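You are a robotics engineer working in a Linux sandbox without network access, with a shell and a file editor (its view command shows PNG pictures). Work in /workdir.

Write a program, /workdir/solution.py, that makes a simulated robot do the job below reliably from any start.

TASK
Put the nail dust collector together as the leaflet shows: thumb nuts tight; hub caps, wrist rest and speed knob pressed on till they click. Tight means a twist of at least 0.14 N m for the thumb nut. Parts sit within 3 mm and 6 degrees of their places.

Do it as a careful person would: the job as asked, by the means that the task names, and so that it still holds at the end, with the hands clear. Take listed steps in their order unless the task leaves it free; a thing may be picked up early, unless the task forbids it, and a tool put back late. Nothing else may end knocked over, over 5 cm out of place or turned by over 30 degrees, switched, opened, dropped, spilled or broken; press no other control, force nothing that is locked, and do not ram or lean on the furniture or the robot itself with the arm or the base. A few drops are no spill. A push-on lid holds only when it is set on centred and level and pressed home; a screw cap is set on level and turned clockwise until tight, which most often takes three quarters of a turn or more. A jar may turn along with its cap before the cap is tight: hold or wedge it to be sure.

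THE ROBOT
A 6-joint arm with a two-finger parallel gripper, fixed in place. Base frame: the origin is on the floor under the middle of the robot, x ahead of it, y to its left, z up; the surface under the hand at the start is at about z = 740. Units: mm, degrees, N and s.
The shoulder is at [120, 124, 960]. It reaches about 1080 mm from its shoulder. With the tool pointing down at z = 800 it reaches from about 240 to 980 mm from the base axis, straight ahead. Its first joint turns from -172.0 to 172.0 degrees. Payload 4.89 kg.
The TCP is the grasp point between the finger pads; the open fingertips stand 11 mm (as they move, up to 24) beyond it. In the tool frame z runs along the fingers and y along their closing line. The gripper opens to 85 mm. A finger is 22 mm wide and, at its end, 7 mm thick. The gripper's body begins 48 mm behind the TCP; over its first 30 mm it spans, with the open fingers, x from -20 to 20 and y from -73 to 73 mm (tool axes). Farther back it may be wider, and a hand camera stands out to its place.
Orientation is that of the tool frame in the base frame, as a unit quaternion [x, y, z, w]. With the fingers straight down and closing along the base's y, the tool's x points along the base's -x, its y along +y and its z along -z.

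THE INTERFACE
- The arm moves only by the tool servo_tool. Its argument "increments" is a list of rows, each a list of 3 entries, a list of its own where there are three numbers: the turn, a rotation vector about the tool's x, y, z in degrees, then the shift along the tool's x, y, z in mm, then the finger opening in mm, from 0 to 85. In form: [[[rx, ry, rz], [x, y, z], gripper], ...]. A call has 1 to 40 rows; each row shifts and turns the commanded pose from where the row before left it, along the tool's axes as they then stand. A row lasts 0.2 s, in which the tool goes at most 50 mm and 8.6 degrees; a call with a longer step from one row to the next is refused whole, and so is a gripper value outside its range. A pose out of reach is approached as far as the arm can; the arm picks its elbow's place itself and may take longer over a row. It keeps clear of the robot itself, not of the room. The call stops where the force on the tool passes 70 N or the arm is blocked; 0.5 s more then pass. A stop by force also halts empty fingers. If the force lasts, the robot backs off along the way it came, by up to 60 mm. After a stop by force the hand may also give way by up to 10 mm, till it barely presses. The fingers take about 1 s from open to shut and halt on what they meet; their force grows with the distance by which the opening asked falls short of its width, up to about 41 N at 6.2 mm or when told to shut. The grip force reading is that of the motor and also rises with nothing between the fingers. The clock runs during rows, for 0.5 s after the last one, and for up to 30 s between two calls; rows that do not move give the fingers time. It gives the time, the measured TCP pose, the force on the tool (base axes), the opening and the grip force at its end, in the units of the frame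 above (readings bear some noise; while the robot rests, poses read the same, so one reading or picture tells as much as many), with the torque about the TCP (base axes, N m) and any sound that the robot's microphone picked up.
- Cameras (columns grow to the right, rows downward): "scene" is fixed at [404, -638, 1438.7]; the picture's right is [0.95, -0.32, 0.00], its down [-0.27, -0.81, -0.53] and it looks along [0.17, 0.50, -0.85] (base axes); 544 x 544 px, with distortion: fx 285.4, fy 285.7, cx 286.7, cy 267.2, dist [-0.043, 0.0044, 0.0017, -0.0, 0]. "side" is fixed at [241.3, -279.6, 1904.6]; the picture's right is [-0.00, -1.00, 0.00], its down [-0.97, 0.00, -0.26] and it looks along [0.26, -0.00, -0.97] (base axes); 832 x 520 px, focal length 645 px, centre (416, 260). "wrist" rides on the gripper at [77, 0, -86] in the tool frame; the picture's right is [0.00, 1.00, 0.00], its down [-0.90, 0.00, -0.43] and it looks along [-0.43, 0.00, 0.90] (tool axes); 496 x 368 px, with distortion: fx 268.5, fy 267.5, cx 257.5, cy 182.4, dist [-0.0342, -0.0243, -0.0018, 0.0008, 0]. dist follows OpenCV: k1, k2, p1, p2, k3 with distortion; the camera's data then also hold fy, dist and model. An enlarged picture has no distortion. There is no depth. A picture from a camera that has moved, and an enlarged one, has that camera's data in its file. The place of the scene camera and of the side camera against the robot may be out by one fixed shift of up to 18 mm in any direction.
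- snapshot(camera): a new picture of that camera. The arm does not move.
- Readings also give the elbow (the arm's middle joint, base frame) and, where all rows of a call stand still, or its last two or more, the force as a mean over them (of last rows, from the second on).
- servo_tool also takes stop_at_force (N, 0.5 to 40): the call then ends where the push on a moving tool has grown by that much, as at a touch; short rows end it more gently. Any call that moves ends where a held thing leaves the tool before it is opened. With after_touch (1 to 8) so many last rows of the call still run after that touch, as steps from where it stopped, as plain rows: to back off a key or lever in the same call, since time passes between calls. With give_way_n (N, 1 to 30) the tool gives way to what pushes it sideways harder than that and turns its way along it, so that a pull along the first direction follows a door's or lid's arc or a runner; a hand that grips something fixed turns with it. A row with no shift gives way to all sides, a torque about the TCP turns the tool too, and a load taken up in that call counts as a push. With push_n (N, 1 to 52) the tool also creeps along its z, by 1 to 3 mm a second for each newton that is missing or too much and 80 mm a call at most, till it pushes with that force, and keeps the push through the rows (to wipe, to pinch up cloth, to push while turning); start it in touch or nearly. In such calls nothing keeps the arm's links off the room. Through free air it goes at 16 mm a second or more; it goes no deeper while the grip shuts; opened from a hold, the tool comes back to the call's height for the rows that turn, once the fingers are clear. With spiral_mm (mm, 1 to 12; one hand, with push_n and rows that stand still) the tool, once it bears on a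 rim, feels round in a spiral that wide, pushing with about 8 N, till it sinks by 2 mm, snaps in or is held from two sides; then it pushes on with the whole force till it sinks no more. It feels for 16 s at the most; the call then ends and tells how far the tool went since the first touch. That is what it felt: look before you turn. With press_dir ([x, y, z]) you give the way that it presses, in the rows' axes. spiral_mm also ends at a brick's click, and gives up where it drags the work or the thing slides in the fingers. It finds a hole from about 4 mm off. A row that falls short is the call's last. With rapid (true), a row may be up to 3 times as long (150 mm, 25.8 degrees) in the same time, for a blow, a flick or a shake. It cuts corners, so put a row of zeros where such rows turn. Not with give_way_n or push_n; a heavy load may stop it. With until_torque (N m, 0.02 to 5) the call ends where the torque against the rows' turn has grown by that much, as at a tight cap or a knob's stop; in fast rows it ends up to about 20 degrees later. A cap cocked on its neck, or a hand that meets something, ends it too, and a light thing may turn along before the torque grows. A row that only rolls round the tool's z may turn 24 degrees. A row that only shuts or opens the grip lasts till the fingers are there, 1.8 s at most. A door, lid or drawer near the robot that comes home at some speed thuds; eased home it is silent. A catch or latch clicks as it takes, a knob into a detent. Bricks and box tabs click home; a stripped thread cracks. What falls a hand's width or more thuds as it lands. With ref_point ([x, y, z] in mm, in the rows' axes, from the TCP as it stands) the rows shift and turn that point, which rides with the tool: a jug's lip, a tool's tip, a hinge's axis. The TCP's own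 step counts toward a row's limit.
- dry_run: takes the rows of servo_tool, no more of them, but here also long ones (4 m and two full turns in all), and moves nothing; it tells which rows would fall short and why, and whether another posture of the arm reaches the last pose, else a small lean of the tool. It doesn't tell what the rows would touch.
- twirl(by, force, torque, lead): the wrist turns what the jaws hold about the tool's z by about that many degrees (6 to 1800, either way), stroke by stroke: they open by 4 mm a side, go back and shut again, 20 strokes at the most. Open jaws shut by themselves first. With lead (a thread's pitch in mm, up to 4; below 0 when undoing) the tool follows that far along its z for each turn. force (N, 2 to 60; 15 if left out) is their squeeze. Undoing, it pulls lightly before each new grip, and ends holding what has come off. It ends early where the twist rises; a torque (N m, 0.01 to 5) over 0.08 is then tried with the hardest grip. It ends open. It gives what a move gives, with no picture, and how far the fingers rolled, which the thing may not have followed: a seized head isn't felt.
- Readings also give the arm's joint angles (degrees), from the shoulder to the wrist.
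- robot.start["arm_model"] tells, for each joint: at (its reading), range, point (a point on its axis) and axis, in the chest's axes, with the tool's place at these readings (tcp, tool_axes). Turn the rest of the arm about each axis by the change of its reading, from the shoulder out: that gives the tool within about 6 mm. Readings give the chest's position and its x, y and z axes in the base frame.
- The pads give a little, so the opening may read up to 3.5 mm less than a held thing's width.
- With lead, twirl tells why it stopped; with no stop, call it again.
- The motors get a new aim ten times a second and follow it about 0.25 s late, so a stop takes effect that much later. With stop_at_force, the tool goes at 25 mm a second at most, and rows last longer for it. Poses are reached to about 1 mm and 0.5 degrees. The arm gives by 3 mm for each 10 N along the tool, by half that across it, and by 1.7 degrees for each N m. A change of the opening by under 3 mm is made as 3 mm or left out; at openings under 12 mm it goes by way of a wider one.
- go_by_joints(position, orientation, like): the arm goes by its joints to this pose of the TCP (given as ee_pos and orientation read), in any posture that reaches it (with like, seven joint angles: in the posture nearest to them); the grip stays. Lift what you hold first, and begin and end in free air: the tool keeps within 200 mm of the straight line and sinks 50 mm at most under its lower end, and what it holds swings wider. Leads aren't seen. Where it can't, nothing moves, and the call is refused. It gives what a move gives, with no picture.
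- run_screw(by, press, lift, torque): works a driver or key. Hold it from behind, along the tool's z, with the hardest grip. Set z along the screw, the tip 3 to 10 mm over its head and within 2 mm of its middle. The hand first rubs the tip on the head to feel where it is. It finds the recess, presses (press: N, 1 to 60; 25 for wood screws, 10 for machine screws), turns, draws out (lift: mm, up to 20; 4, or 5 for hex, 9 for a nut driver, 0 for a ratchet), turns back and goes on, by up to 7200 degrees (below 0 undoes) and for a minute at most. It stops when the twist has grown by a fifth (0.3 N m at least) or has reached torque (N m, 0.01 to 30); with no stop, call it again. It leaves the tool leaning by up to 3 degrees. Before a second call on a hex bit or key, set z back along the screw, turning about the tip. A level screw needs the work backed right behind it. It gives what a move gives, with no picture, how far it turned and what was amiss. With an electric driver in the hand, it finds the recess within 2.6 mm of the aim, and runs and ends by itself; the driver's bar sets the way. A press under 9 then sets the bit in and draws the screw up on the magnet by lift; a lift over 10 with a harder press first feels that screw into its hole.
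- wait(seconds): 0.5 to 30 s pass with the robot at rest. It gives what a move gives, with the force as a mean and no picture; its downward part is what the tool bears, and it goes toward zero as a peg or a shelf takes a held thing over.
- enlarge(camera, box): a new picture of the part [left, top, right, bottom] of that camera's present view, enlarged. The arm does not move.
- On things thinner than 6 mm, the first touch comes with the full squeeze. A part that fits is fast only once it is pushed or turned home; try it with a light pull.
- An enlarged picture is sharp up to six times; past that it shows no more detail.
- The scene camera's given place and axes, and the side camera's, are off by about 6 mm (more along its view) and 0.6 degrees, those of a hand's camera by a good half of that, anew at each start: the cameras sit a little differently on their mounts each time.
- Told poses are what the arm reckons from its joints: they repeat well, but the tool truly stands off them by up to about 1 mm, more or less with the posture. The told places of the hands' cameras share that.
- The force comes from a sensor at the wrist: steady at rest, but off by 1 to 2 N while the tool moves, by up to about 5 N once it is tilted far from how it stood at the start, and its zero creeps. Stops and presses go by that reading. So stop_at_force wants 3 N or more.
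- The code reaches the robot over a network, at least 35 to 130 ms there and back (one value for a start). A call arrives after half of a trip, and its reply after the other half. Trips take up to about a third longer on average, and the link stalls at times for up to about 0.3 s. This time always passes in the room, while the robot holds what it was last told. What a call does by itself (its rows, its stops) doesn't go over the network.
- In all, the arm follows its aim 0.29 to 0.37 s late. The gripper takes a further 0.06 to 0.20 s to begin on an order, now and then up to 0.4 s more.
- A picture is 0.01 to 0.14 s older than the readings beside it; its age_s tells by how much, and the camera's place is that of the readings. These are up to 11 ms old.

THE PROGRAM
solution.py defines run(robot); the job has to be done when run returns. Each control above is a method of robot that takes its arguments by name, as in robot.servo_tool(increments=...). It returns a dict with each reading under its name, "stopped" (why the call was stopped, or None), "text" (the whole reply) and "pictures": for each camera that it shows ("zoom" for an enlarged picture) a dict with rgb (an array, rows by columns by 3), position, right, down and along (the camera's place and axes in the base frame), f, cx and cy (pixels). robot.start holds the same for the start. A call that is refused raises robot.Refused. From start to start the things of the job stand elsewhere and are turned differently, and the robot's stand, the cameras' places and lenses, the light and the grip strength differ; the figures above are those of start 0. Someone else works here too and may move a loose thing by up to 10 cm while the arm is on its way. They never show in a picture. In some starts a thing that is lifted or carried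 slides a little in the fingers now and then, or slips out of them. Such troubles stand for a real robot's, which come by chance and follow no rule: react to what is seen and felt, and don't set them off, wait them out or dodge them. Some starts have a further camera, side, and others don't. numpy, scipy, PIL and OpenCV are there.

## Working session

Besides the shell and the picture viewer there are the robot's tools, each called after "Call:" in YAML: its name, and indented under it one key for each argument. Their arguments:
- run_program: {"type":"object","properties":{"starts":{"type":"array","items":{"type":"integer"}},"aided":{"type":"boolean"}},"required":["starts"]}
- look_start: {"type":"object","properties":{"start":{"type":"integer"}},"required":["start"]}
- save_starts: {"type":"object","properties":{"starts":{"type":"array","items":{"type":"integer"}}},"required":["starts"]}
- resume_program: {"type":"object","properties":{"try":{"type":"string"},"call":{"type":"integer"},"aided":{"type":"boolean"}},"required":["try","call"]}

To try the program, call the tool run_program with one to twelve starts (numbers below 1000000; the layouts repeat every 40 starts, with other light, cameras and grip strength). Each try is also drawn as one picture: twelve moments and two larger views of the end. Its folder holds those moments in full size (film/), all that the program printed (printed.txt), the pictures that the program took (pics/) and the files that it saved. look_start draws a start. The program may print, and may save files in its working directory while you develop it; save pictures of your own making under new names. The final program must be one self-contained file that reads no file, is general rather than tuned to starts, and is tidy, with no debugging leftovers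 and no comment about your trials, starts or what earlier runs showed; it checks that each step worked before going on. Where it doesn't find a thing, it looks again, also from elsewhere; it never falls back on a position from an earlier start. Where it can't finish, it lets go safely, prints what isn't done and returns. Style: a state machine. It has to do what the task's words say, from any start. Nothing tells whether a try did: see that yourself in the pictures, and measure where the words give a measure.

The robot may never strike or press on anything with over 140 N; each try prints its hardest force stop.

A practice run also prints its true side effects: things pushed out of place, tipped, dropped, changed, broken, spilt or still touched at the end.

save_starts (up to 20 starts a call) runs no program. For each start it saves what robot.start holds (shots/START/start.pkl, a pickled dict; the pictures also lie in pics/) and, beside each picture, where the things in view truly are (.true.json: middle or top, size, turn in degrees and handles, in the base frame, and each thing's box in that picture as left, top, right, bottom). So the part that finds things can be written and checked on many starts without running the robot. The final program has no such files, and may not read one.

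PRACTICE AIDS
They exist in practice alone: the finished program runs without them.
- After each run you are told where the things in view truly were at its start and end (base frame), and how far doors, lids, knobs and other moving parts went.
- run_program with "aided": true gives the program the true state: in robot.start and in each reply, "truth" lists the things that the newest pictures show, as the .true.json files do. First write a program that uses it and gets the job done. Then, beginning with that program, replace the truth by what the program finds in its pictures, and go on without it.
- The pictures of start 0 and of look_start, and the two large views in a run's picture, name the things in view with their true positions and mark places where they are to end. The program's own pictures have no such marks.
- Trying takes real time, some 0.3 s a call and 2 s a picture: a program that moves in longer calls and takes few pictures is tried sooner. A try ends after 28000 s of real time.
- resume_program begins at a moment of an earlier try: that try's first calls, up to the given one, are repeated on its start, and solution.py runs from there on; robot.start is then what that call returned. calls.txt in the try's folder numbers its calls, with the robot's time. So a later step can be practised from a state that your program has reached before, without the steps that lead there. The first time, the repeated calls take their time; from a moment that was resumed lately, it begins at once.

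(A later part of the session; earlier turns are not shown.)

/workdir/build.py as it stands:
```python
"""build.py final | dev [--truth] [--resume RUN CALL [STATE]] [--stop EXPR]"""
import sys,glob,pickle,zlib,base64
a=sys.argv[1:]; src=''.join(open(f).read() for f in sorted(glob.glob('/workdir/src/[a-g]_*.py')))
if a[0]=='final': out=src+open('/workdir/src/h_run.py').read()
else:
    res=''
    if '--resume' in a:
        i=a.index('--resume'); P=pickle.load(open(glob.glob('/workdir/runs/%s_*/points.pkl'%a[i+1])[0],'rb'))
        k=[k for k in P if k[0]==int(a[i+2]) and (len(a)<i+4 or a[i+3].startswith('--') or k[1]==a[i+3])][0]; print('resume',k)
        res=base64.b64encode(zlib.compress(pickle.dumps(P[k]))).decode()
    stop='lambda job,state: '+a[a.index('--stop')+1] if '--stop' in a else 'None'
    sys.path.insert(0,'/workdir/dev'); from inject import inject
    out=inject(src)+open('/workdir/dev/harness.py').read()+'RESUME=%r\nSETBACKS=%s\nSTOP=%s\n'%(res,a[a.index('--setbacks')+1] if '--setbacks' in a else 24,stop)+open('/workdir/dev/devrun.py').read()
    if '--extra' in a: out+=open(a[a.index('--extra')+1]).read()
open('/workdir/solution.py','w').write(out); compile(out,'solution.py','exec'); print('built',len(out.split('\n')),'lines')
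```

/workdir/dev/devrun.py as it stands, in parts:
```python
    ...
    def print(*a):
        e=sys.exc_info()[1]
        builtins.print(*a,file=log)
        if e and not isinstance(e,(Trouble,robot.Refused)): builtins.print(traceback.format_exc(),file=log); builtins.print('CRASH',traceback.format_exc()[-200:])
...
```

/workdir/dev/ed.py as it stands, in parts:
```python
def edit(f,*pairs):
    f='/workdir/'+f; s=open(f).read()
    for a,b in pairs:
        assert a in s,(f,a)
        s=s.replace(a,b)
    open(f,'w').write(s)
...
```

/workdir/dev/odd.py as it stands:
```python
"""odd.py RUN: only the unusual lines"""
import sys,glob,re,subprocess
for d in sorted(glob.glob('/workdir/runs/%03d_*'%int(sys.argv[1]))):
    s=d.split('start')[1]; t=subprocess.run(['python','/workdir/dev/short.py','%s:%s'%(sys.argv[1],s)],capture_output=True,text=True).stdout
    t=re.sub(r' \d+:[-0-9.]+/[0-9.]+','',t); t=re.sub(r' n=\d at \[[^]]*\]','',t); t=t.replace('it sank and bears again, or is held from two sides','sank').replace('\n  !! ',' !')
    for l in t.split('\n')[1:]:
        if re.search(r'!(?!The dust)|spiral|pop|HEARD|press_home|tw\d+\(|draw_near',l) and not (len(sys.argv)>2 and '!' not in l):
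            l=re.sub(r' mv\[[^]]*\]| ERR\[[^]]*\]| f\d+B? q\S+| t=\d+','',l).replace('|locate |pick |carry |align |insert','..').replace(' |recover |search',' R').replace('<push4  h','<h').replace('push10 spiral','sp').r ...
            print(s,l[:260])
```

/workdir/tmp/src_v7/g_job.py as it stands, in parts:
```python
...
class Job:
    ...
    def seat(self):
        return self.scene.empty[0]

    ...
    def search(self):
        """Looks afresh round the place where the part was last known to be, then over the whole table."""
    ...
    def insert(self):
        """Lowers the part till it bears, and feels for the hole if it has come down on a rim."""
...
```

```bash
cd /workdir && python dev/odd.py 37 | grep -E -A2 "doesn't sit" | cut -c1-420; cat src/g_job.py
```

```text
1015 #418 wrist rest |locate |pick |lift |carry |align |insert <h0.4> |press height 0.4 <push30  h-1.0 snap> <h-1.0> |release height -1.0 |check !check: the wrist rest doesn't sit in its place R
1029 #132 hub cap |locate |pick |lift |carry |align |insert <h5.6> <push10  h5.4> <h5.4> <sp  h0.5> <h0.7> |press height 0.7 <push30  h-4.1 snap> <h-3.9> |release height -3.9 |check
1029 #214 grille |locate |draw_near <h> <push15  h> |search st7/7 !settle0 grille -> tilt 0 z 0 true tilt 0 err [1.4 0.8 0. ] 29s
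--
1029 #435 wrist rest |locate |pick |lift |carry |align |insert <h11.2> <push10  h11.2> <h11.2> <sp sank h1.4> <h1.1> |press height 1.1 <push30  h-0.7 snap> <h-0.7> |release height -0.7 < h pop> |check !check: the wrist rest doesn't sit in its place R
1029 #474 |revisit |press_home <h> <push30  h snap> <h>
1037 #62 fan rotor |locate |pick !pick: the fingers didn't close on the fan rotor R st13/13 !settle0 fan rotor -> tilt 0 z -0 true tilt 0 err [1.9 1.5 0. ] 15s
--
1059 #320 thumb nut |locate |pick |lift |carry |align |insert <h3.6> |screw height 3.6 tw750 tw750 |release |check !check: the thumb nut doesn't sit in its place R
1059 #468 wrist rest |revisit |press_home <h> <push30  h snap> <h>
1066 #38 fan motor |locate |pick !pick: the fingers didn't close on the fan motor R st15/15 !settle0 fan motor -> tilt 0 z 0 true tilt 0 err [-0.5 0.1 0. ] 15s
--
1115 #244 thumb nut |locate |pick |lift |carry |align |insert <h3.1> |screw height 3.1 tw750 tw750 |release |check !check: the thumb nut doesn't sit in its place R


# ---------------------------------------------------------------- the job

class Job:
    """The state machine. Each state does one step, checks it and returns the next state."""

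    PATIENCE = 500
    RUN_DOWN = 1500
    PARALLAX = shift(x=-1.0)

    def __init__(self, robot):
        self.robot, self.arm, self.scene = robot, Arm(robot), Scene()
        self.eye, self.pilot = Eye(robot, self.arm), Pilot(self.arm, self.scene)
        self.scout = Scout(self.eye, self.pilot)
        self.slack, self.views = [], []
        self.part = self.grasp = self.setting = self.whereabouts = None
        self.patience, self.tries, self.regrasps = self.PATIENCE, 0, 0

    @property
    def seat(self):
        return self.scene.empty[0]

    def step(self, state):
        """Runs one state. Whatever goes wrong in it is a setback, from which the hand is first got clear.

        Every step uses up some patience, and a setback more, so that the job always ends.
        """
        ending = state in (self.give_up, self.finish, self.report)
        if self.patience <= 0 and not ending:
            return self.give_up
        self.patience -= 1
        try:
            return state()
        except Exception as trouble:
            print(f"{state.__name__}: {trouble}")
            if self.arm.load:
                self.whereabouts = self.arm.held.place
            if isinstance(trouble, Slip):
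                self.arm.load = None
            self.patience -= 12
            return self.report if ending else self.recover

    # ---- finding things

    def survey(self):
        """Finds the leaflet's stand and the base."""
        scene, scout = self.scene, self.scout
        self.arm.set_fingers(85)
        self.pilot.rise(scout.HEIGHT - self.arm.pose[2, 3])
        scene.base, self.views = None, []
        for number in (0, 1):
            self.views += scout.overview(number)
            known, scene.leaflet = scene.leaflet, None
            scene.leaflet = scout.spot(LEAFLET, self.views, scout.TABLE, 0.07) or known
            scene.base = scout.spot(BASE, self.views, scout.TABLE) if scene.leaflet else None
            if scene.base:
                return self.calibrate
        raise Trouble("the base isn't to be seen")

    def calibrate(self):
        """Views the base from several sides, which tells both its place and how the camera sits."""
        scene = self.scene
        views = self.scout.circle(scene.base.place + 20 * UP, [scene.base], (320, 235))
        others = scene.things(but=scene.base)
        base, scene.base = fit(views, scene.base, others, (12, 12, 0, 0, 0, 5))[0], None
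        mount, base, quality = calibrate(views, base, others)
        if quality < 0.6:
            raise Trouble("the base isn't where it was seen")
        self.eye.mount, scene.base = mount, base
        for view in self.views:
            view.mount = mount
        scene.leaflet = fit(self.views, scene.leaflet, [base], (10, 10, 0, 0, 0, 2))[0]
        scene.homes.append(base)
        return self.inventory

    def inventory(self):
        """Finds the loose parts."""
        scout = self.scout
        scout.take_stock(self.views, scout.TABLE)
        if scout.missing():
            scout.take_stock(self.views + scout.overview(1), scout.TABLE)
        return self.choose

    def search(self):
        """Looks afresh round the place where the part was last known to be, then over the whole table."""
        scene, scout, views = self.scene, self.scout, []
        self.arm.set_fingers(85)
        scene.loose = [part for part in scene.loose if part is not self.part]
        trusted = list(scene.loose)
        if self.whereabouts is not None:
            place = np.r_[self.whereabouts[:2], TABLE_Z + 20 + max((kind.height for kind in scout.missing()), default=0)]
            views = scout.circle(place)
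            if not self.refit_base(views):
                scout.find_base(views)
            self.refit_rotors(views)
            if self.setting is not None and self.book(views):
                return self.choose
            scene.loose = [part for part in trusted if norm(part.place - place) > 130 or not part.is_on_table]
            if scout.recount(views, (place, 260), trusted):
                return self.choose
        for number in (0, 1):
            views += scout.overview(number)
            trusted += scene.loose
            scene.loose = [part for part in scene.loose if not part.is_on_table]
            if scout.recount(views, scout.TABLE, trusted):
                break
        if scene.empty and not any(part.kind is self.seat.kind for part in scene.loose):
            raise Trouble(f"the {self.seat.kind.name} isn't to be seen")
        return self.choose

    def find_base(self):
        """Looks for the base, after it has been moved."""
        self.patience -= 12
        self.pilot.rise(max(0, TABLE_Z + 250 - self.arm.pose[2, 3]))
        if not self.scout.find_base(self.scout.circle(self.scene.base.place + 100 * UP)):
            raise Trouble("the base isn't to be seen")
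        return self.carry if self.arm.load else self.choose

    def refit_base(self, views, others=()):
        """Corrects the pose of the base; false if the views show that it isn't about where it was."""
        scene = self.scene
        others = [*scene.things(but=scene.base), *others]
        if shown(views, scene.base, others) < 60:
            return True
        base, quality = refit(views, scene.base, others, [(3, 3, 0, 0, 0, 1.5), (12, 12, 0, 0, 0, 6)])
        if quality > 0.5:
            scene.base = base
        return quality > 0.5

    def refit_rotors(self, views):
        """Corrects the turn of the rotors, which spin when something falls on them."""
        for seat in self.scene.filled:
            if seat.kind is ROTOR:
                rotor = self.scene.on_base(seat)
                found = fit(views, rotor, self.scene.things(but=rotor), (0, 0, 0, 0, 0, 26))[0]
                seat.pose = seat.pose @ inv(rotor.pose) @ found.pose

    # ---- taking a part

    def choose(self):
        """Takes the leaflet's next step; but first clears up parts that would be hard to get at later."""
        if self.slack and not (self.scene.empty and self.seat.kind is NUT):
            return self.revisit
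        if not self.scene.empty:
            return self.finish
        if self.hindrance():
            return self.make_room
        parts = sorted(self.scene.loose, key=lambda part: self.arm.kinematics.polar(part.place)[0])
        due = (part for part in parts if part.kind is self.seat.kind)
        self.part = next(itertools.chain(filter(self.is_better_moved, parts), due), None)
        return self.locate if self.part else self.search

    def fallen_caps(self):
        return [part for part in self.scene.loose if part.kind is CAP and 8 < part.bottom - TABLE_Z < 25]

    def hindrance(self):
        """The seat of a rotor that has no cap yet and is in the way of one that has fallen into the base; or None."""
        scene = self.scene
        bare = [seat for seat in scene.filled if seat.kind is ROTOR and
                any(other.kind is CAP and norm((other.pose - seat.pose)[:2, 3]) < 5 for other in scene.empty)]
        return next((seat for cap in self.fallen_caps() for seat in bare
                     if norm((scene.on_base(seat).place - cap.middle)[:2]) < 65 and not self.pilot.best_grasp(cap)), None)

    def make_room(self):
        """Counts that rotor as loose again, so that it is taken off for now."""
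        scene, seat = self.scene, self.hindrance()
        scene.filled.remove(seat)
        scene.empty.insert(0, seat)
        self.part, self.setting = scene.on_base(seat), None
        scene.loose.append(self.part)
        return self.locate

    def is_better_moved(self, part):
        if part.is_on_table and (part.kind.is_large or self.pilot.is_handy(part)):
            return False
        grasp = self.way_to_take(part)
        return bool(grasp) and self.pilot.free_spot(part, grasp.pose, grasp.width) is not None

    def suits(self, load, width):
        seat = self.seat
        return (load.kind is not seat.kind
                or self.pilot.best_setting(self.scene.on_base(seat).pose, load, width, seat.hover) is not None)

    def way_to_take(self, part):
        if part not in self.scene.loose and part.kind is not NUT:
            return self.pilot.best_press(part)
        return (self.pilot.best_grasp(part, self.suits)
                or part.kind is GRILLE and part.is_on_table and self.pilot.best_touch(part)
                or part.kind not in (DUCT, FILTER, GRILLE) and self.pilot.tight_grasp(part))

    def plan_grasp(self):
        self.grasp = self.way_to_take(self.part)
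        if not self.grasp:
            raise Trouble(f"the {self.part.kind.name} can't be reached")
        return self.grasp

    def stand_over(self, grasp):
        things = self.scene.things()
        inward = -heading(self.arm.kinematics.polar(grasp.pose[:3, 3])[1])
        stands = [shift(*(up * UP + nearer * inward)) @ grasp.pose @ shift(z=-back)
                  for nearer in (0, 15, 30) for back, up in ((100, 0), (70, 40), (40, 70), (70, 0))]
        self.pilot.travel(max(stands, key=lambda pose: min(15, self.pilot.room(pose, things))))

    def locate(self):
        """Looks at the part from close by, unless it is tipped and has just been inspected."""
        part, kind = self.part, self.part.kind
        self.whereabouts = part.place
        grasp = self.plan_grasp()
        self.stand_over(grasp)
        self.arm.set_fingers(grasp.opening)
        if part.is_upright:
            views, others = [self.eye.look([part], 14)], self.scene.things(but=part)
            spread = (12, 12, 0, 0, 0, min(kind.period / 2, 12 if kind.is_large else 45))
            found, quality = fit(views, part, others, spread)
            if quality < 0.45 or likeness(views, found, others)[0] < 0.3:
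                raise Trouble(f"the {kind.name} isn't where it was seen")
            part.pose = found.pose
            grasp = self.plan_grasp()
        if grasp.opening != self.arm.opening:
            self.arm.set_fingers(grasp.opening)
        self.pilot.travel(grasp.above)
        return self.pick if grasp.width else self.draw_near

    def draw_near(self):
        """Presses on the slats of a grille that is too far off to be grasped, and draws it nearer."""
        arm, pull = self.arm, self.pilot.best_pull(self.part, self.grasp.pose)
        arm.slide(shift(z=-3) @ self.grasp.pose, stride=3, stop_at_force=5)
        arm.slide(shift(*pull) @ arm.aim, stride=4, push_n=15, press_dir=(-arm.aim[2, :3]).tolist())
        self.pilot.rise(120)
        self.whereabouts = self.part.place + pull
        self.patience -= 12
        return self.search

    def pick(self):
        arm, part, grasp = self.arm, self.part, self.grasp
        if arm.slide(grasp.pose, stride=3, stop_at_force=6) and norm((arm.pose - grasp.pose)[:3, 3]) > 2.5:
            raise Trouble(f"the fingers met something on their way to the {part.kind.name}")
        arm.set_fingers(max(0, grasp.width - 10))
        if not arm.is_gripping or arm.gap > grasp.width + (4 if part.is_upright else 7):
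            raise Trouble(f"the fingers didn't close on the {part.kind.name}")
        found = Thing(part.kind, arm.pose @ shift(y=-apply(inv(arm.pose), part.middle)[1]) @ inv(arm.pose) @ part.pose)
        if part.is_upright:
            spreads = [(play, 1, 0, 0, 0, min(1.5 * play, part.kind.period)) for play in (1, 4)]
            found, quality = refit([self.eye.look([part], 6)], found, self.scene.things(but=part), spreads,
                                   flat(*found.place, yaw_of(arm.pose)))
            if quality < 0.4:
                raise Trouble(f"the {part.kind.name} doesn't sit well in the fingers")
        self.scene.loose.remove(part)
        arm.load, arm.heard, self.tries = Thing(part.kind, inv(arm.pose) @ found.pose), "", 0
        return self.lift

    def lift(self):
        """Takes the part up; with care, if it lies on the base."""
        arm, pilot, part = self.arm, self.pilot, self.part
        is_stuck = pilot.back_out(stop_at_force=15)
        if part.is_on_table or self.scene.base.distance(part.skin * (1, 1, 0) + UP * (TABLE_Z + 10)).min() > 5:
            is_stuck = is_stuck or pilot.rise(20)
        else:
            is_stuck = is_stuck or pilot.rise(max(20, TABLE_Z + 125 - arm.held.bottom), stop_at_force=15)
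        if is_stuck:
            arm.load = None
            raise Trouble(f"the {part.kind.name} is stuck")
        is_square = not self.grasp.lean and (part.is_upright or part.kind in (DUCT, FILTER, GRILLE))
        is_due = part.kind is self.seat.kind and not (part.kind is ROTOR and self.fallen_caps())
        return self.carry if is_square and is_due else self.set_down

    def set_down(self):
        """Sets the part down where it can be taken afresh, or else where it came from.

        One that can't be stood upright is let fall toward that.
        """
        arm = self.arm
        tool = self.pilot.free_spot(arm.held, arm.pose, self.grasp.width)
        is_sure = self.part.is_upright and tool is not None
        tool = self.grasp.pose if tool is None else tool
        self.pilot.travel(shift(z=20) @ tool)
        arm.slide(shift(z=-2) @ tool, stride=2, stop_at_force=4)
        held = arm.held
        self.let_go(12)
        self.regrasps += 1
        self.patience -= 12 * (self.regrasps > 6)
        self.part, self.whereabouts = Thing(held.kind, flat(*held.place[:2], TABLE_Z, yaw_of(held.pose))), held.middle
        self.scene.loose.append(self.part)
        return self.choose if is_sure else self.search

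    def let_go(self, spare):
        """Opens the fingers, by less where there is no room for them, and draws them back."""
        arm, width = self.arm, self.grasp.width
        arm.load = None
        if self.pilot.room(arm.pose, self.scene.things(but=self.part), width + spare) < -2:
            spare = 5
        if arm.opening < width + spare:
            arm.set_fingers(max(14, width + spare))
        arm.slide(arm.pose @ shift(z=-self.grasp.approach), stride=8)

    # ---- fitting a part

    def tool_at(self, height):
        """The pose of the tool that holds the part this far over its seat."""
        return self.scene.base.pose @ shift(z=height) @ self.setting @ inv(self.arm.load.pose) @ self.PARALLAX

    def height(self):
        """How far the held part is over its seat."""
        return self.arm.held.place[2] - TABLE_Z - self.seat.pose[2, 3]

    def carry(self):
        seat = self.seat
        target = self.pilot.best_setting(self.scene.on_base(seat).pose, self.arm.load, self.grasp.width, seat.hover)
        if target is None:
            raise Trouble(f"the hand has no room at the place of the {self.seat.kind.name}")
        self.setting = inv(self.scene.base.pose) @ target
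        self.pilot.travel(self.tool_at(self.seat.hover))
        return self.align

    def refit_load(self, view):
        """Corrects the pose of the part in the hand, in which it may have slid or swung."""
        arm, held, things = self.arm, self.arm.held, self.scene.things()
        frame = arm.pose @ shift(z=tip_length(arm.gap) - 5)
        spreads = [(0.4, 0.4, 1, 0.2, 0.3, min(0.6, held.kind.period)), (0.7, 0.7, 7, 0.3, 0.5, 1), (4, 1, 7, 1, 12, 2)]
        best, quality = refit([view], held, things, spreads, frame)
        if quality < 0.4:
            raise Trouble(f"the {held.kind.name} has moved in the fingers")
        arm.load = Thing(held.kind, inv(arm.pose) @ best.pose)

    def align(self):
        """Finds how the part sits in the hand, and where the base is now."""
        near = self.eye.look([self.arm.held, self.scene.on_base(self.seat)], 8)
        self.refit_load(near)
        if not self.refit_base([self.eye.look(), near], [self.arm.held]):
            self.tries += 1
            return self.find_base if self.tries < 3 else self.recover
        return self.insert

    def insert(self):
        """Lowers the part till it bears, and feels for the hole if it has come down on a rim."""
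        arm, seat = self.arm, self.seat
        arm.heard = ""
        arm.slide(self.tool_at(seat.hover))
        if not arm.slide(self.tool_at(seat.guide + 5), stride=5, stop_at_force=5):
            arm.slide(self.tool_at(-3), stride=1.5, stop_at_force=5)
        if self.height() > seat.entered and seat.joint == "click":
            arm.push(10)
        if self.height() > seat.entered:
            arm.push(10, spiral_mm=4)
        if self.height() > seat.entered or self.height() < -2.3:
            self.refit_load(self.eye.look([arm.held], 8))
        if self.height() > seat.entered or self.height() < -2.3:
            self.pilot.rise(seat.hover - self.height())
            self.tries += 1
            if self.tries > 1:
                raise Trouble(f"the {seat.kind.name} doesn't go in")
            return self.align
        return {"loose": self.release, "click": self.press, "thread": self.screw}[seat.joint]

    def press(self):
        """Brings a part that has wandered back over its seat, and presses it on."""
        arm = self.arm
        aside = (arm.pose - self.tool_at(self.height()))[:3, 3]
        if norm(aside) > 1.5:
            arm.slide(shift(*(unit(aside) - aside)) @ arm.pose, stride=1.5)
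        if not arm.has_clicked:
            arm.push(30)
        return self.release

    def screw(self):
        """Runs the nut most of the way down; a single tight nut would lever the grille up."""
        self.arm.load, left, tight = None, self.RUN_DOWN, False
        while left > 30 and not tight:
            angle, tight = self.arm.twirl(min(left, 750))
            left -= max(angle, 100)
        return self.release

    def release(self):
        self.part = Thing(self.seat.kind, self.scene.base.pose @ self.setting)
        self.whereabouts = self.part.place
        self.let_go(8)
        return self.check

    def check(self):
        """Looks whether the part sits in its place."""
        near = self.eye.look([self.part], 12)
        if not (self.refit_base([self.eye.look(), near], [self.part]) and self.book([near])):
            raise Trouble(f"the {self.seat.kind.name} doesn't sit in its place")
        return self.choose

    def book(self, views):
        """Counts the seat as filled if the views show its part in it; tells whether they do."""
        scene, seat, kind = self.scene, self.seat, self.seat.kind
        rise = 3 if seat.joint == "thread" else 0
        due = Thing(kind, scene.base.pose @ shift(z=rise) @ self.setting)
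        twist = 26 if kind is ROTOR else min(2, kind.period)
        spreads = [(play, play, min(play, 3) + rise / 2, min(play, 3), min(play, 3), twist)
                   for play in ((1, 3, 10) if len(views) > 1 else (1, 3))]
        found, quality = refit(views, due, scene.things(), spreads)
        off = steps_of(inv(due.pose) @ found.pose)
        if quality < 0.5 or norm(off[:3]) > 3.5 or norm(off[3:5]) > 5:
            return False
        seat.pose = seat.pose @ turn(z=yaw_of(inv(scene.base.pose) @ found.pose))
        scene.filled.append(scene.empty.pop(0))
        if seat.joint == "thread" or seat.joint == "click" and not self.arm.has_clicked:
            self.slack.append(seat)
        self.whereabouts, self.setting, self.regrasps = None, None, 0
        return True

    # ---- making parts fast

    def revisit(self):
        """Goes to a part that is in its place but isn't fast yet."""
        seat = self.slack[0]
        self.part = self.scene.on_base(seat)
        self.stand_over(self.plan_grasp())
        if not self.refit_base([self.eye.look()]):
            return self.find_base
        self.part = self.scene.on_base(seat)
        grasp = self.plan_grasp()
        self.arm.set_fingers(grasp.opening)
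        self.pilot.travel(grasp.above)
        return self.tighten if seat.joint == "thread" else self.press_home

    def press_home(self):
        """Presses on top of a part with shut fingers, till it clicks or plainly is home already."""
        arm, touch = self.arm, self.grasp
        arm.heard = ""
        arm.slide(shift(z=-3) @ touch.pose, stride=2, stop_at_force=5)
        for force in (30, 45):
            if not arm.has_clicked:
                arm.push(force)
        height = arm.pose[2, 3] - touch.pose[2, 3]
        arm.slide(touch.above, stride=8)
        if not arm.has_clicked and height > 1.5:
            raise Trouble(f"the {self.part.kind.name} doesn't click")
        self.slack.pop(0)
        return self.choose

    def tighten(self):
        """Tightens a nut. The nuts take turns crosswise till none of them gives any more."""
        arm, seat, grasp = self.arm, self.slack[0], self.grasp
        if arm.slide(shift(z=1) @ grasp.pose, stride=3, stop_at_force=6):
            raise Trouble("the fingers met something on their way to a thumb nut")
        turned, tight = 0, False
        while not tight and turned < 3000:
            angle, tight = arm.twirl(750)
            turned += max(angle, 0 if tight else 100)
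        self.let_go(8)
        if not tight:
            raise Trouble("a thumb nut doesn't get tight")
        self.slack = self.slack[1:] + ([seat] if turned > 90 else [])
        return self.choose

    # ---- setbacks, and the end

    def recover(self):
        """Gets the hand clear after a step has failed."""
        arm = self.arm
        if arm.load:
            self.pilot.rise(np.clip(TABLE_Z + 300 - arm.pose[2, 3], 1, 40))
            return self.set_down
        arm.set_fingers(arm.gap + 8)
        self.pilot.back_out()
        self.pilot.rise(max(10, TABLE_Z + 250 - arm.pose[2, 3]))
        return self.search if self.scene.base else self.survey

    def give_up(self):
        if self.arm.load:
            self.pilot.rise(40)
            self.set_down()
        return self.finish

    def finish(self):
        self.pilot.rise(max(10, TABLE_Z + 300 - self.arm.pose[2, 3]))
        return self.report

    def report(self):
        left = ([f"make the {seat.kind.name} fast" for seat in self.slack]
                + [f"fit the {seat.kind.name}" for seat in self.scene.empty])
        print("Not done: " + ", ".join(left) if left else "The dust collector is put together.")
```

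```bash
cd /workdir && for s in 1059 1115 1015; do echo == $s; grep -n -B14 -A14 "doesn't sit in its place" runs/037_start$s/log.txt | cut -c1-230 | head -45; done
```

```text
== 1059
266-#329 align thumb nut t=852 real=807  
267-   fit89 thumb nut (564.5 -219.0 876.5 yaw -15.5 tilt 0.4) q=0.88 moved [ 0.5 -0.5 -0.8  0.1  0.   0. ] err [-0.5  0.  -0.9] yaw 0.0 truetilt 1 0.13s
268-   fit90 base (568.9 -326.5 739.8 yaw -90.4 tilt 0.0) q=0.75 moved [-0.4  0.2  0.  -0.  -0.   0.1] err [ 0.9  0.5 -0.2] yaw 0.6 truetilt 0 0.75s
269-   fit91 base (568.9 -326.4 739.8 yaw -90.4 tilt 0.0) q=0.75 moved [-0.4  0.2  0.  -0.  -0.   0.1] err [ 0.9  0.6 -0.2] yaw 0.6 truetilt 0 0.22s
270-#331 insert thumb nut t=852 real=809  
271-   #333 servo_tool {'stop_at_force': 5} z=881.3 F=[-0.3, 0.2, 1.0] T=[-0.02, -0.05, 0.01] gap=19.5 stop= {'h': 14.8}
272-   #334 servo_tool {'stop_at_force': 5} z=870.1 F=[-0.1, 0.3, 0.5] T=[0.03, 0.0, 0.04] gap=19.5 stop=row 10: TOUCH {'h': 3.6}
273-#334 screw thumb nut t=858 real=814 height 3.6 
274-   #335 twirl {'by': 750, 'force': 20, 'torque': 0.2, 'lead': 0.8} z=868.9 F=[0.3, -0.2, 1.1] T=[0.04, 0.04, 0.01] gap=29.5 stop= {'fingers rolled': 750.0, 'strokes': 6}
275-   #336 twirl {'by': 750.0, 'force': 20, 'torque': 0.2, 'lead': 0.8} z=867.6 F=[0.0, 0.4, 1.0] T=[-0.05, -0.01, 0.01] gap=30.5 stop= {'fingers rolled': 750.0, 'strokes': 5}
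276-#336 release thumb nut t=963 real=905  
277-#337 check thumb nut t=965 real=906  
278-   fit92 base (569.1 -326.4 739.8 yaw -90.5 tilt 0.0) q=0.86 moved [-0.   0.2 -0.   0.  -0.  -0.1] err [ 1.1  0.6 -0.2] yaw 0.5 truetilt 0 0.54s
279-   fit93 thumb nut (564.2 -217.9 837.1 yaw -15.5 tilt 0.6) q=0.91 moved [-0.6 -0.7 -3.7  0.5 -0.4 -0. ] err [-0.9  0.  -2.4] yaw 0.0 truetilt 0 0.06s
280:check: the thumb nut doesn't sit in its place
281-#339 recover thumb nut t=965 real=908  
282-#341 search thumb nut t=969 real=910  
283-#354 choose thumb nut t=995 real=926  
284-#354 locate thumb nut t=995 real=927  
285-   fit94 thumb nut (707.1 -331.2 740.0 yaw 0.0 tilt 0.0) q=0.89 moved [ 0.2 -0.2 -0.  -0.  -0.   0. ] err [ 0.1 -0.2  0.5] yaw 0.0 truetilt 0 0.23s
286-#358 pick thumb nut t=1004 real=931  
287-   #359 servo_tool {'stop_at_force': 6} z=767.0 F=[-0.2, 0.1, 1.3] T=[-0.02, -0.05, 0.03] gap=38.5 stop= {}
288-   fit95 thumb nut (707.5 -331.2 740.0 yaw -0.0 tilt 0.0) q=0.69 moved [ 0.3 -0.1 -0.  -0.  -0.  -0. ] err [ 0.5  0.8 -0.5] yaw 0.0 truetilt 0 0.07s
289-   fit96 thumb nut (707.5 -331.2 740.0 yaw -0.0 tilt 0.0) q=0.68 moved [ 0.3 -0.1 -0.  -0.  -0.  -0. ] err [ 0.5  0.8 -0.5] yaw 0.0 truetilt 0 0.22s
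290-#361 lift thumb nut t=1008 real=934  
291-#362 carry thumb nut t=1010 real=936  
292-#363 align thumb nut t=1014 real=939  
293-   fit97 thumb nut (627.1 -218.3 875.9 yaw -0.5 tilt 0.2) q=0.98 moved [-0.6 -0.2 -1.3 -0.  -0.2 -0. ] err [ 0.1  0.7 -1.5] yaw 0.0 truetilt 0 0.06s
294-   fit98 base (569.5 -327.0 739.8 yaw -90.6 tilt 0.0) q=0.92 moved [ 0.4  1.1  0.   0.   0.  -0. ] err [ 1.5  0.  -0.2] yaw 0.4 truetilt 0 0.68s
== 1115
274-   fit109 thumb nut (532.5 -548.6 877.0 yaw -29.4 tilt 0.2) q=0.87 moved [-0.5 -1.6 -1.6  0.1  0.   0.1] err [-1.5 -0.7 -1.5] yaw 0.0 truetilt 0 0.23s
275-   fit110 thumb nut (532.8 -548.4 877.1 yaw -29.2 tilt 3.0) q=0.94 moved [-0.4 -1.2 -1.5  2.9 -0.5  0.3] err [-1.5 -0.6 -1.4] yaw 0.0 truetilt 0 0.08s
276-#255 insert thumb nut t=691 real=685  
277-   #257 servo_tool {'stop_at_force': 5} z=881.6 F=[0.6, 0.1, 1.0] T=[-0.03, 0.05, 0.04] gap=20.0 stop= {'h': 14.4}
278-   #258 servo_tool {'stop_at_force': 5} z=870.3 F=[0.0, 0.3, 0.6] T=[-0.04, -0.02, 0.05] gap=20.0 stop=row 9: TOUCH {'h': 3.1}
279-#258 screw thumb nut t=698 real=691 height 3.1 
280-   #259 twirl {'by': 750, 'force': 20, 'torque': 0.2, 'lead': 0.8} z=868.4 F=[-0.1, 0.0, 0.3] T=[-0.01, -0.01, 0.05] gap=30.7 stop= {'fingers rolled': 750.0, 'strokes': 5}
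281-   #260 twirl {'by': 750.0, 'force': 20, 'torque': 0.2, 'lead': 0.8} z=866.8 F=[0.0, -0.2, -0.1] T=[0.0, 0.0, 0.03] gap=30.7 stop= {'fingers rolled': 750.0, 'strokes': 5}
282-#260 release thumb nut t=799 real=786  
283-#261 check thumb nut t=800 real=788  
284-   fit111 base (593.1 -438.1 739.7 yaw 90.3 tilt 0.0) q=0.69 moved [-0.5 -0.4 -0.  -0.  -0.  -0.1] err [-0.9 -0.1 -0.3] yaw 0.3 truetilt 0 0.73s
285-   fit112 base (592.0 -438.1 739.7 yaw 90.2 tilt 0.0) q=0.79 moved [-0.5  0.7 -0.   0.  -0.  -0.1] err [-2.  -0.1 -0.3] yaw 0.2 truetilt 0 0.36s
286-   fit113 thumb nut (534.3 -547.3 838.4 yaw -29.7 tilt 0.2) q=0.74 moved [-0.3 -0.1 -2.3  0.1 -0.  -0. ] err [-1.7 -0.3 -1.1] yaw 0.0 truetilt 0 0.08s
287-   fit114 thumb nut (533.4 -547.0 836.9 yaw -29.8 tilt 1.7) q=0.90 moved [-1.2 -0.3 -3.8  1.4 -1.  -0. ] err [-2.8 -0.1 -2.6] yaw 0.0 truetilt 0 0.08s
288:check: the thumb nut doesn't sit in its place
289-#263 recover thumb nut t=800 real=790  
290-#265 search thumb nut t=805 real=792  
291-#278 choose thumb nut t=832 real=811  
292-#278 locate thumb nut t=832 real=811  
293-   fit115 thumb nut (747.2 -574.8 740.0 yaw -0.0 tilt 0.0) q=0.79 moved [ 0.2 -0.4 -0.   0.   0.  -0. ] err [-1.8  0.2  0.5] yaw 0.0 truetilt 0 0.26s
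294-#282 pick thumb nut t=841 real=815  
295-   #283 servo_tool {'stop_at_force': 6} z=766.8 F=[0.6, -0.1, 0.3] T=[-0.01, 0.06, 0.02] gap=38.3 stop= {}
296-   fit116 thumb nut (747.2 -575.9 740.0 yaw -0.0 tilt 0.0) q=0.69 moved [ 0.1 -0.9 -0.  -0.  -0.  -0. ] err [-0.8 -0.9 -0.5] yaw 0.0 truetilt 0 0.06s
297-   fit117 thumb nut (747.1 -576.1 740.0 yaw -0.0 tilt 0.0) q=0.71 moved [ 0. -1. -0. -0. -0.  0.] err [-0.9 -1.1 -0.5] yaw 0.0 truetilt 0 0.18s
298-#285 lift thumb nut t=845 real=818  
299-#286 carry thumb nut t=847 real=819  
300-#287 align thumb nut t=852 real=824  
301-   fit118 thumb nut (594.8 -327.3 876.1 yaw 0.5 tilt 0.3) q=0.99 moved [-0.9  0.7 -1.1 -0.1 -0.1  0. ] err [-1.2 -0.3 -1.4] yaw 0.0 truetilt 1 0.09s
302-   fit119 base (593.6 -437.8 739.7 yaw 90.7 tilt 0.0) q=0.76 moved [ 0.3 -1.5 -0.   0.  -0.   0.2] err [-0.4  0.2 -0.3] yaw 0.7 truetilt 0 0.77s
== 1015
423-#425 lift wrist rest t=1522 real=1486  
424-#426 carry wrist rest t=1524 real=1487  
425-#427 align wrist rest t=1528 real=1490  
426-   fit142 wrist rest (695.2 -260.1 861.4 yaw 0.1 tilt 0.1) q=0.97 moved [ 0.4  0.9 -1.   0.  -0.   0.1] err [ 0.1  0.9 -0.6] yaw 0.1 truetilt 0 0.22s
427-#429 insert wrist rest t=1528 real=1492  
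428-   #431 servo_tool {'stop_at_force': 5} z=852.3 F=[-0.2, 0.4, -1.0] T=[-0.05, -0.05, 0.03] gap=44.7 stop= {'h': 16.1}
429-   #432 servo_tool {'stop_at_force': 5} z=836.6 F=[-0.2, 0.8, 0.8] T=[-0.1, 0.02, 0.01] gap=44.7 stop=row 14: TOUCH {'h': 0.4}
430-#432 press wrist rest t=1537 real=1498 height 0.4 
431-   #433 servo_tool {'push_n': 30} z=835.2 F=[-7.8, 3.1, 28.9] T=[-0.2, 0.21, -0.08] gap=44.7 stop= {'heard': 'snap', 'h': -1.0}
432-   #434 servo_tool {'push_n': 4} z=835.2 F=[-2.5, -2.1, 2.8] T=[-0.29, 0.01, -0.07] gap=44.7 stop= {'h': -1.0}
433-#434 release wrist rest t=1542 real=1505 height -1.0 
434-#436 check wrist rest t=1546 real=1511  
435-   fit143 base (671.6 -316.0 739.5 yaw -179.2 tilt 0.0) q=0.39 moved [-1.4 -5.9  0.  -0.  -0.   0.8] err [ 0.6 -0.  -0.5] yaw -0.2 truetilt 0 0.56s
436-   fit144 base (671.6 -316.0 739.5 yaw -179.2 tilt 0.0) q=0.39 moved [-1.4 -5.9  0.  -0.  -0.   0.8] err [ 0.6 -0.  -0.5] yaw -0.2 truetilt 0 0.28s
437:check: the wrist rest doesn't sit in its place
438-#438 recover wrist rest t=1546 real=1513  
439-#440 search wrist rest t=1551 real=1514  
440-#453 choose  t=1578 real=1531  
441-#453 finish  t=1578 real=1531  
442-#454 report  t=1585 real=1533  
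443-The dust collector is put together.
```

```bash
cd /workdir && python - <<'E'
import glob,re,numpy as np
z=[];e=[]
for f in sorted(glob.glob('runs/0[23]*_start*/log.txt')):
    L=open(f).read().split('\n')
    for i,l in enumerate(L):
        if re.match(r'#\d+ check thumb nut',l):
            last=None
            for m in L[i+1:i+9]:
                if m.startswith('#') or m.startswith('check:'): break
                if 'thumb nut (' in m: last=m
            if last:
                mv=re.search(r'moved \[([^\]]*)\] err \[([^\]]*)\]',last)
                if mv:
                    a=np.array(mv.group(1).split(),float);b=np.array(mv.group(2).split(),float)
                    z.append(a[:3]);e.append(b)
z=np.array(z);e=np.array(e)
print(len(z)); print(np.percentile(z[:,2],[0,1,5,25,50,75,95,99,100])); print(np.percentile(np.linalg.norm(z,axis=1),[50,95,99,100]))
print('true',np.percentile(z[:,2]-e[:,2],[0,1,5,25,50,75,95,99,100]))
for r in (0,1,1.5,2): print(r,np.percentile(np.linalg.norm(z+[0,0,r],axis=1),[50,95,99,100]))
E
```

```text
151
[-4.1  -4.05 -3.55 -2.85 -2.4  -2.   -1.4   0.15  0.4 ]
[2.46981781 3.77405254 4.33213651 4.44184646]
true [-2.   -1.9  -1.85 -1.5  -1.4  -1.2  -0.95  1.95  2.  ]
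0 [2.46981781 3.77405254 4.33213651 4.44184646]
1 [1.51657509 2.83632148 3.41552425 3.539774  ]
1.5 [1.12249722 2.38537209 2.97736082 3.11126984]
2 [0.82462113 2.1        2.60001406 2.70739727]
```

```bash
cd /workdir && python - <<'E'
import sys; sys.path.insert(0,'/workdir/dev')
from ed import edit
edit('src/g_job.py',('rise = 3 if seat.joint == "thread" else 0','rise = 1.5 if seat.joint == "thread" else 0'),('min(play, 3) + rise / 2,','min(play, 3) + rise,'))
E
rm -rf tmp/src_v8; cp -r src tmp/src_v8; python build.py final && cp solution.py tmp/final_v5.py && grep -nE "open\(|pickle|truth|import |print\(|imwrite|save" solution.py; python -m pyflakes solution.py 2>&1 | head; head -40 solution.py; tail -9 solution.py; awk 'length>125' solution.py | wc -l
```

```text
built 1953 lines
8:import itertools
9:import math
10:from dataclasses import dataclass, replace
11:from functools import cached_property
13:import cv2
14:import numpy as np
15:from numpy.linalg import inv, norm
16:from scipy import ndimage
17:from scipy.spatial import ConvexHull
18:from scipy.spatial.transform import Rotation
1504:            print(f"{state.__name__}: {trouble}")
1945:        print("Not done: " + ", ".join(left) if left else "The dust collector is put together.")
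python3.13: No module named pyflakes
"""Puts the nail dust collector together as its leaflet shows.

Every part is known as a set of convex solids. The hand camera finds the parts by colour and then fits
their outlines; the same solids keep the arm clear of things. A state machine (class Job) takes the
parts one by one through locate, pick, carry, insert, fasten and check.
Units: mm, degrees, N. Poses are 4 x 4 matrices in the base frame.
"""
import itertools
import math
from dataclasses import dataclass, replace
from functools import cached_property

import cv2
import numpy as np
from numpy.linalg import inv, norm
from scipy import ndimage
from scipy.spatial import ConvexHull
from scipy.spatial.transform import Rotation

TABLE_Z = 740.0
UP = np.array([0.0, 0.0, 1.0])


# ---------------------------------------------------------------- geometry

def shift(x=0.0, y=0.0, z=0.0):
    pose = np.eye(4)
    pose[:3, 3] = x, y, z
    return pose


def turn(x=0.0, y=0.0, z=0.0):
    """A turn by this rotation vector."""
    pose = np.eye(4)
    pose[:3, :3] = cv2.Rodrigues(np.radians([float(x), float(y), float(z)]))[0]
    return pose


def flat(x, y, z, yaw=0.0):
    return shift(x, y, z) @ turn(z=yaw)
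                + [f"fit the {seat.kind.name}" for seat in self.scene.empty])
        print("Not done: " + ", ".join(left) if left else "The dust collector is put together.")


def run(robot):
    job = Job(robot)
    state = job.survey
    while state:
        state = job.step(state)
5
```

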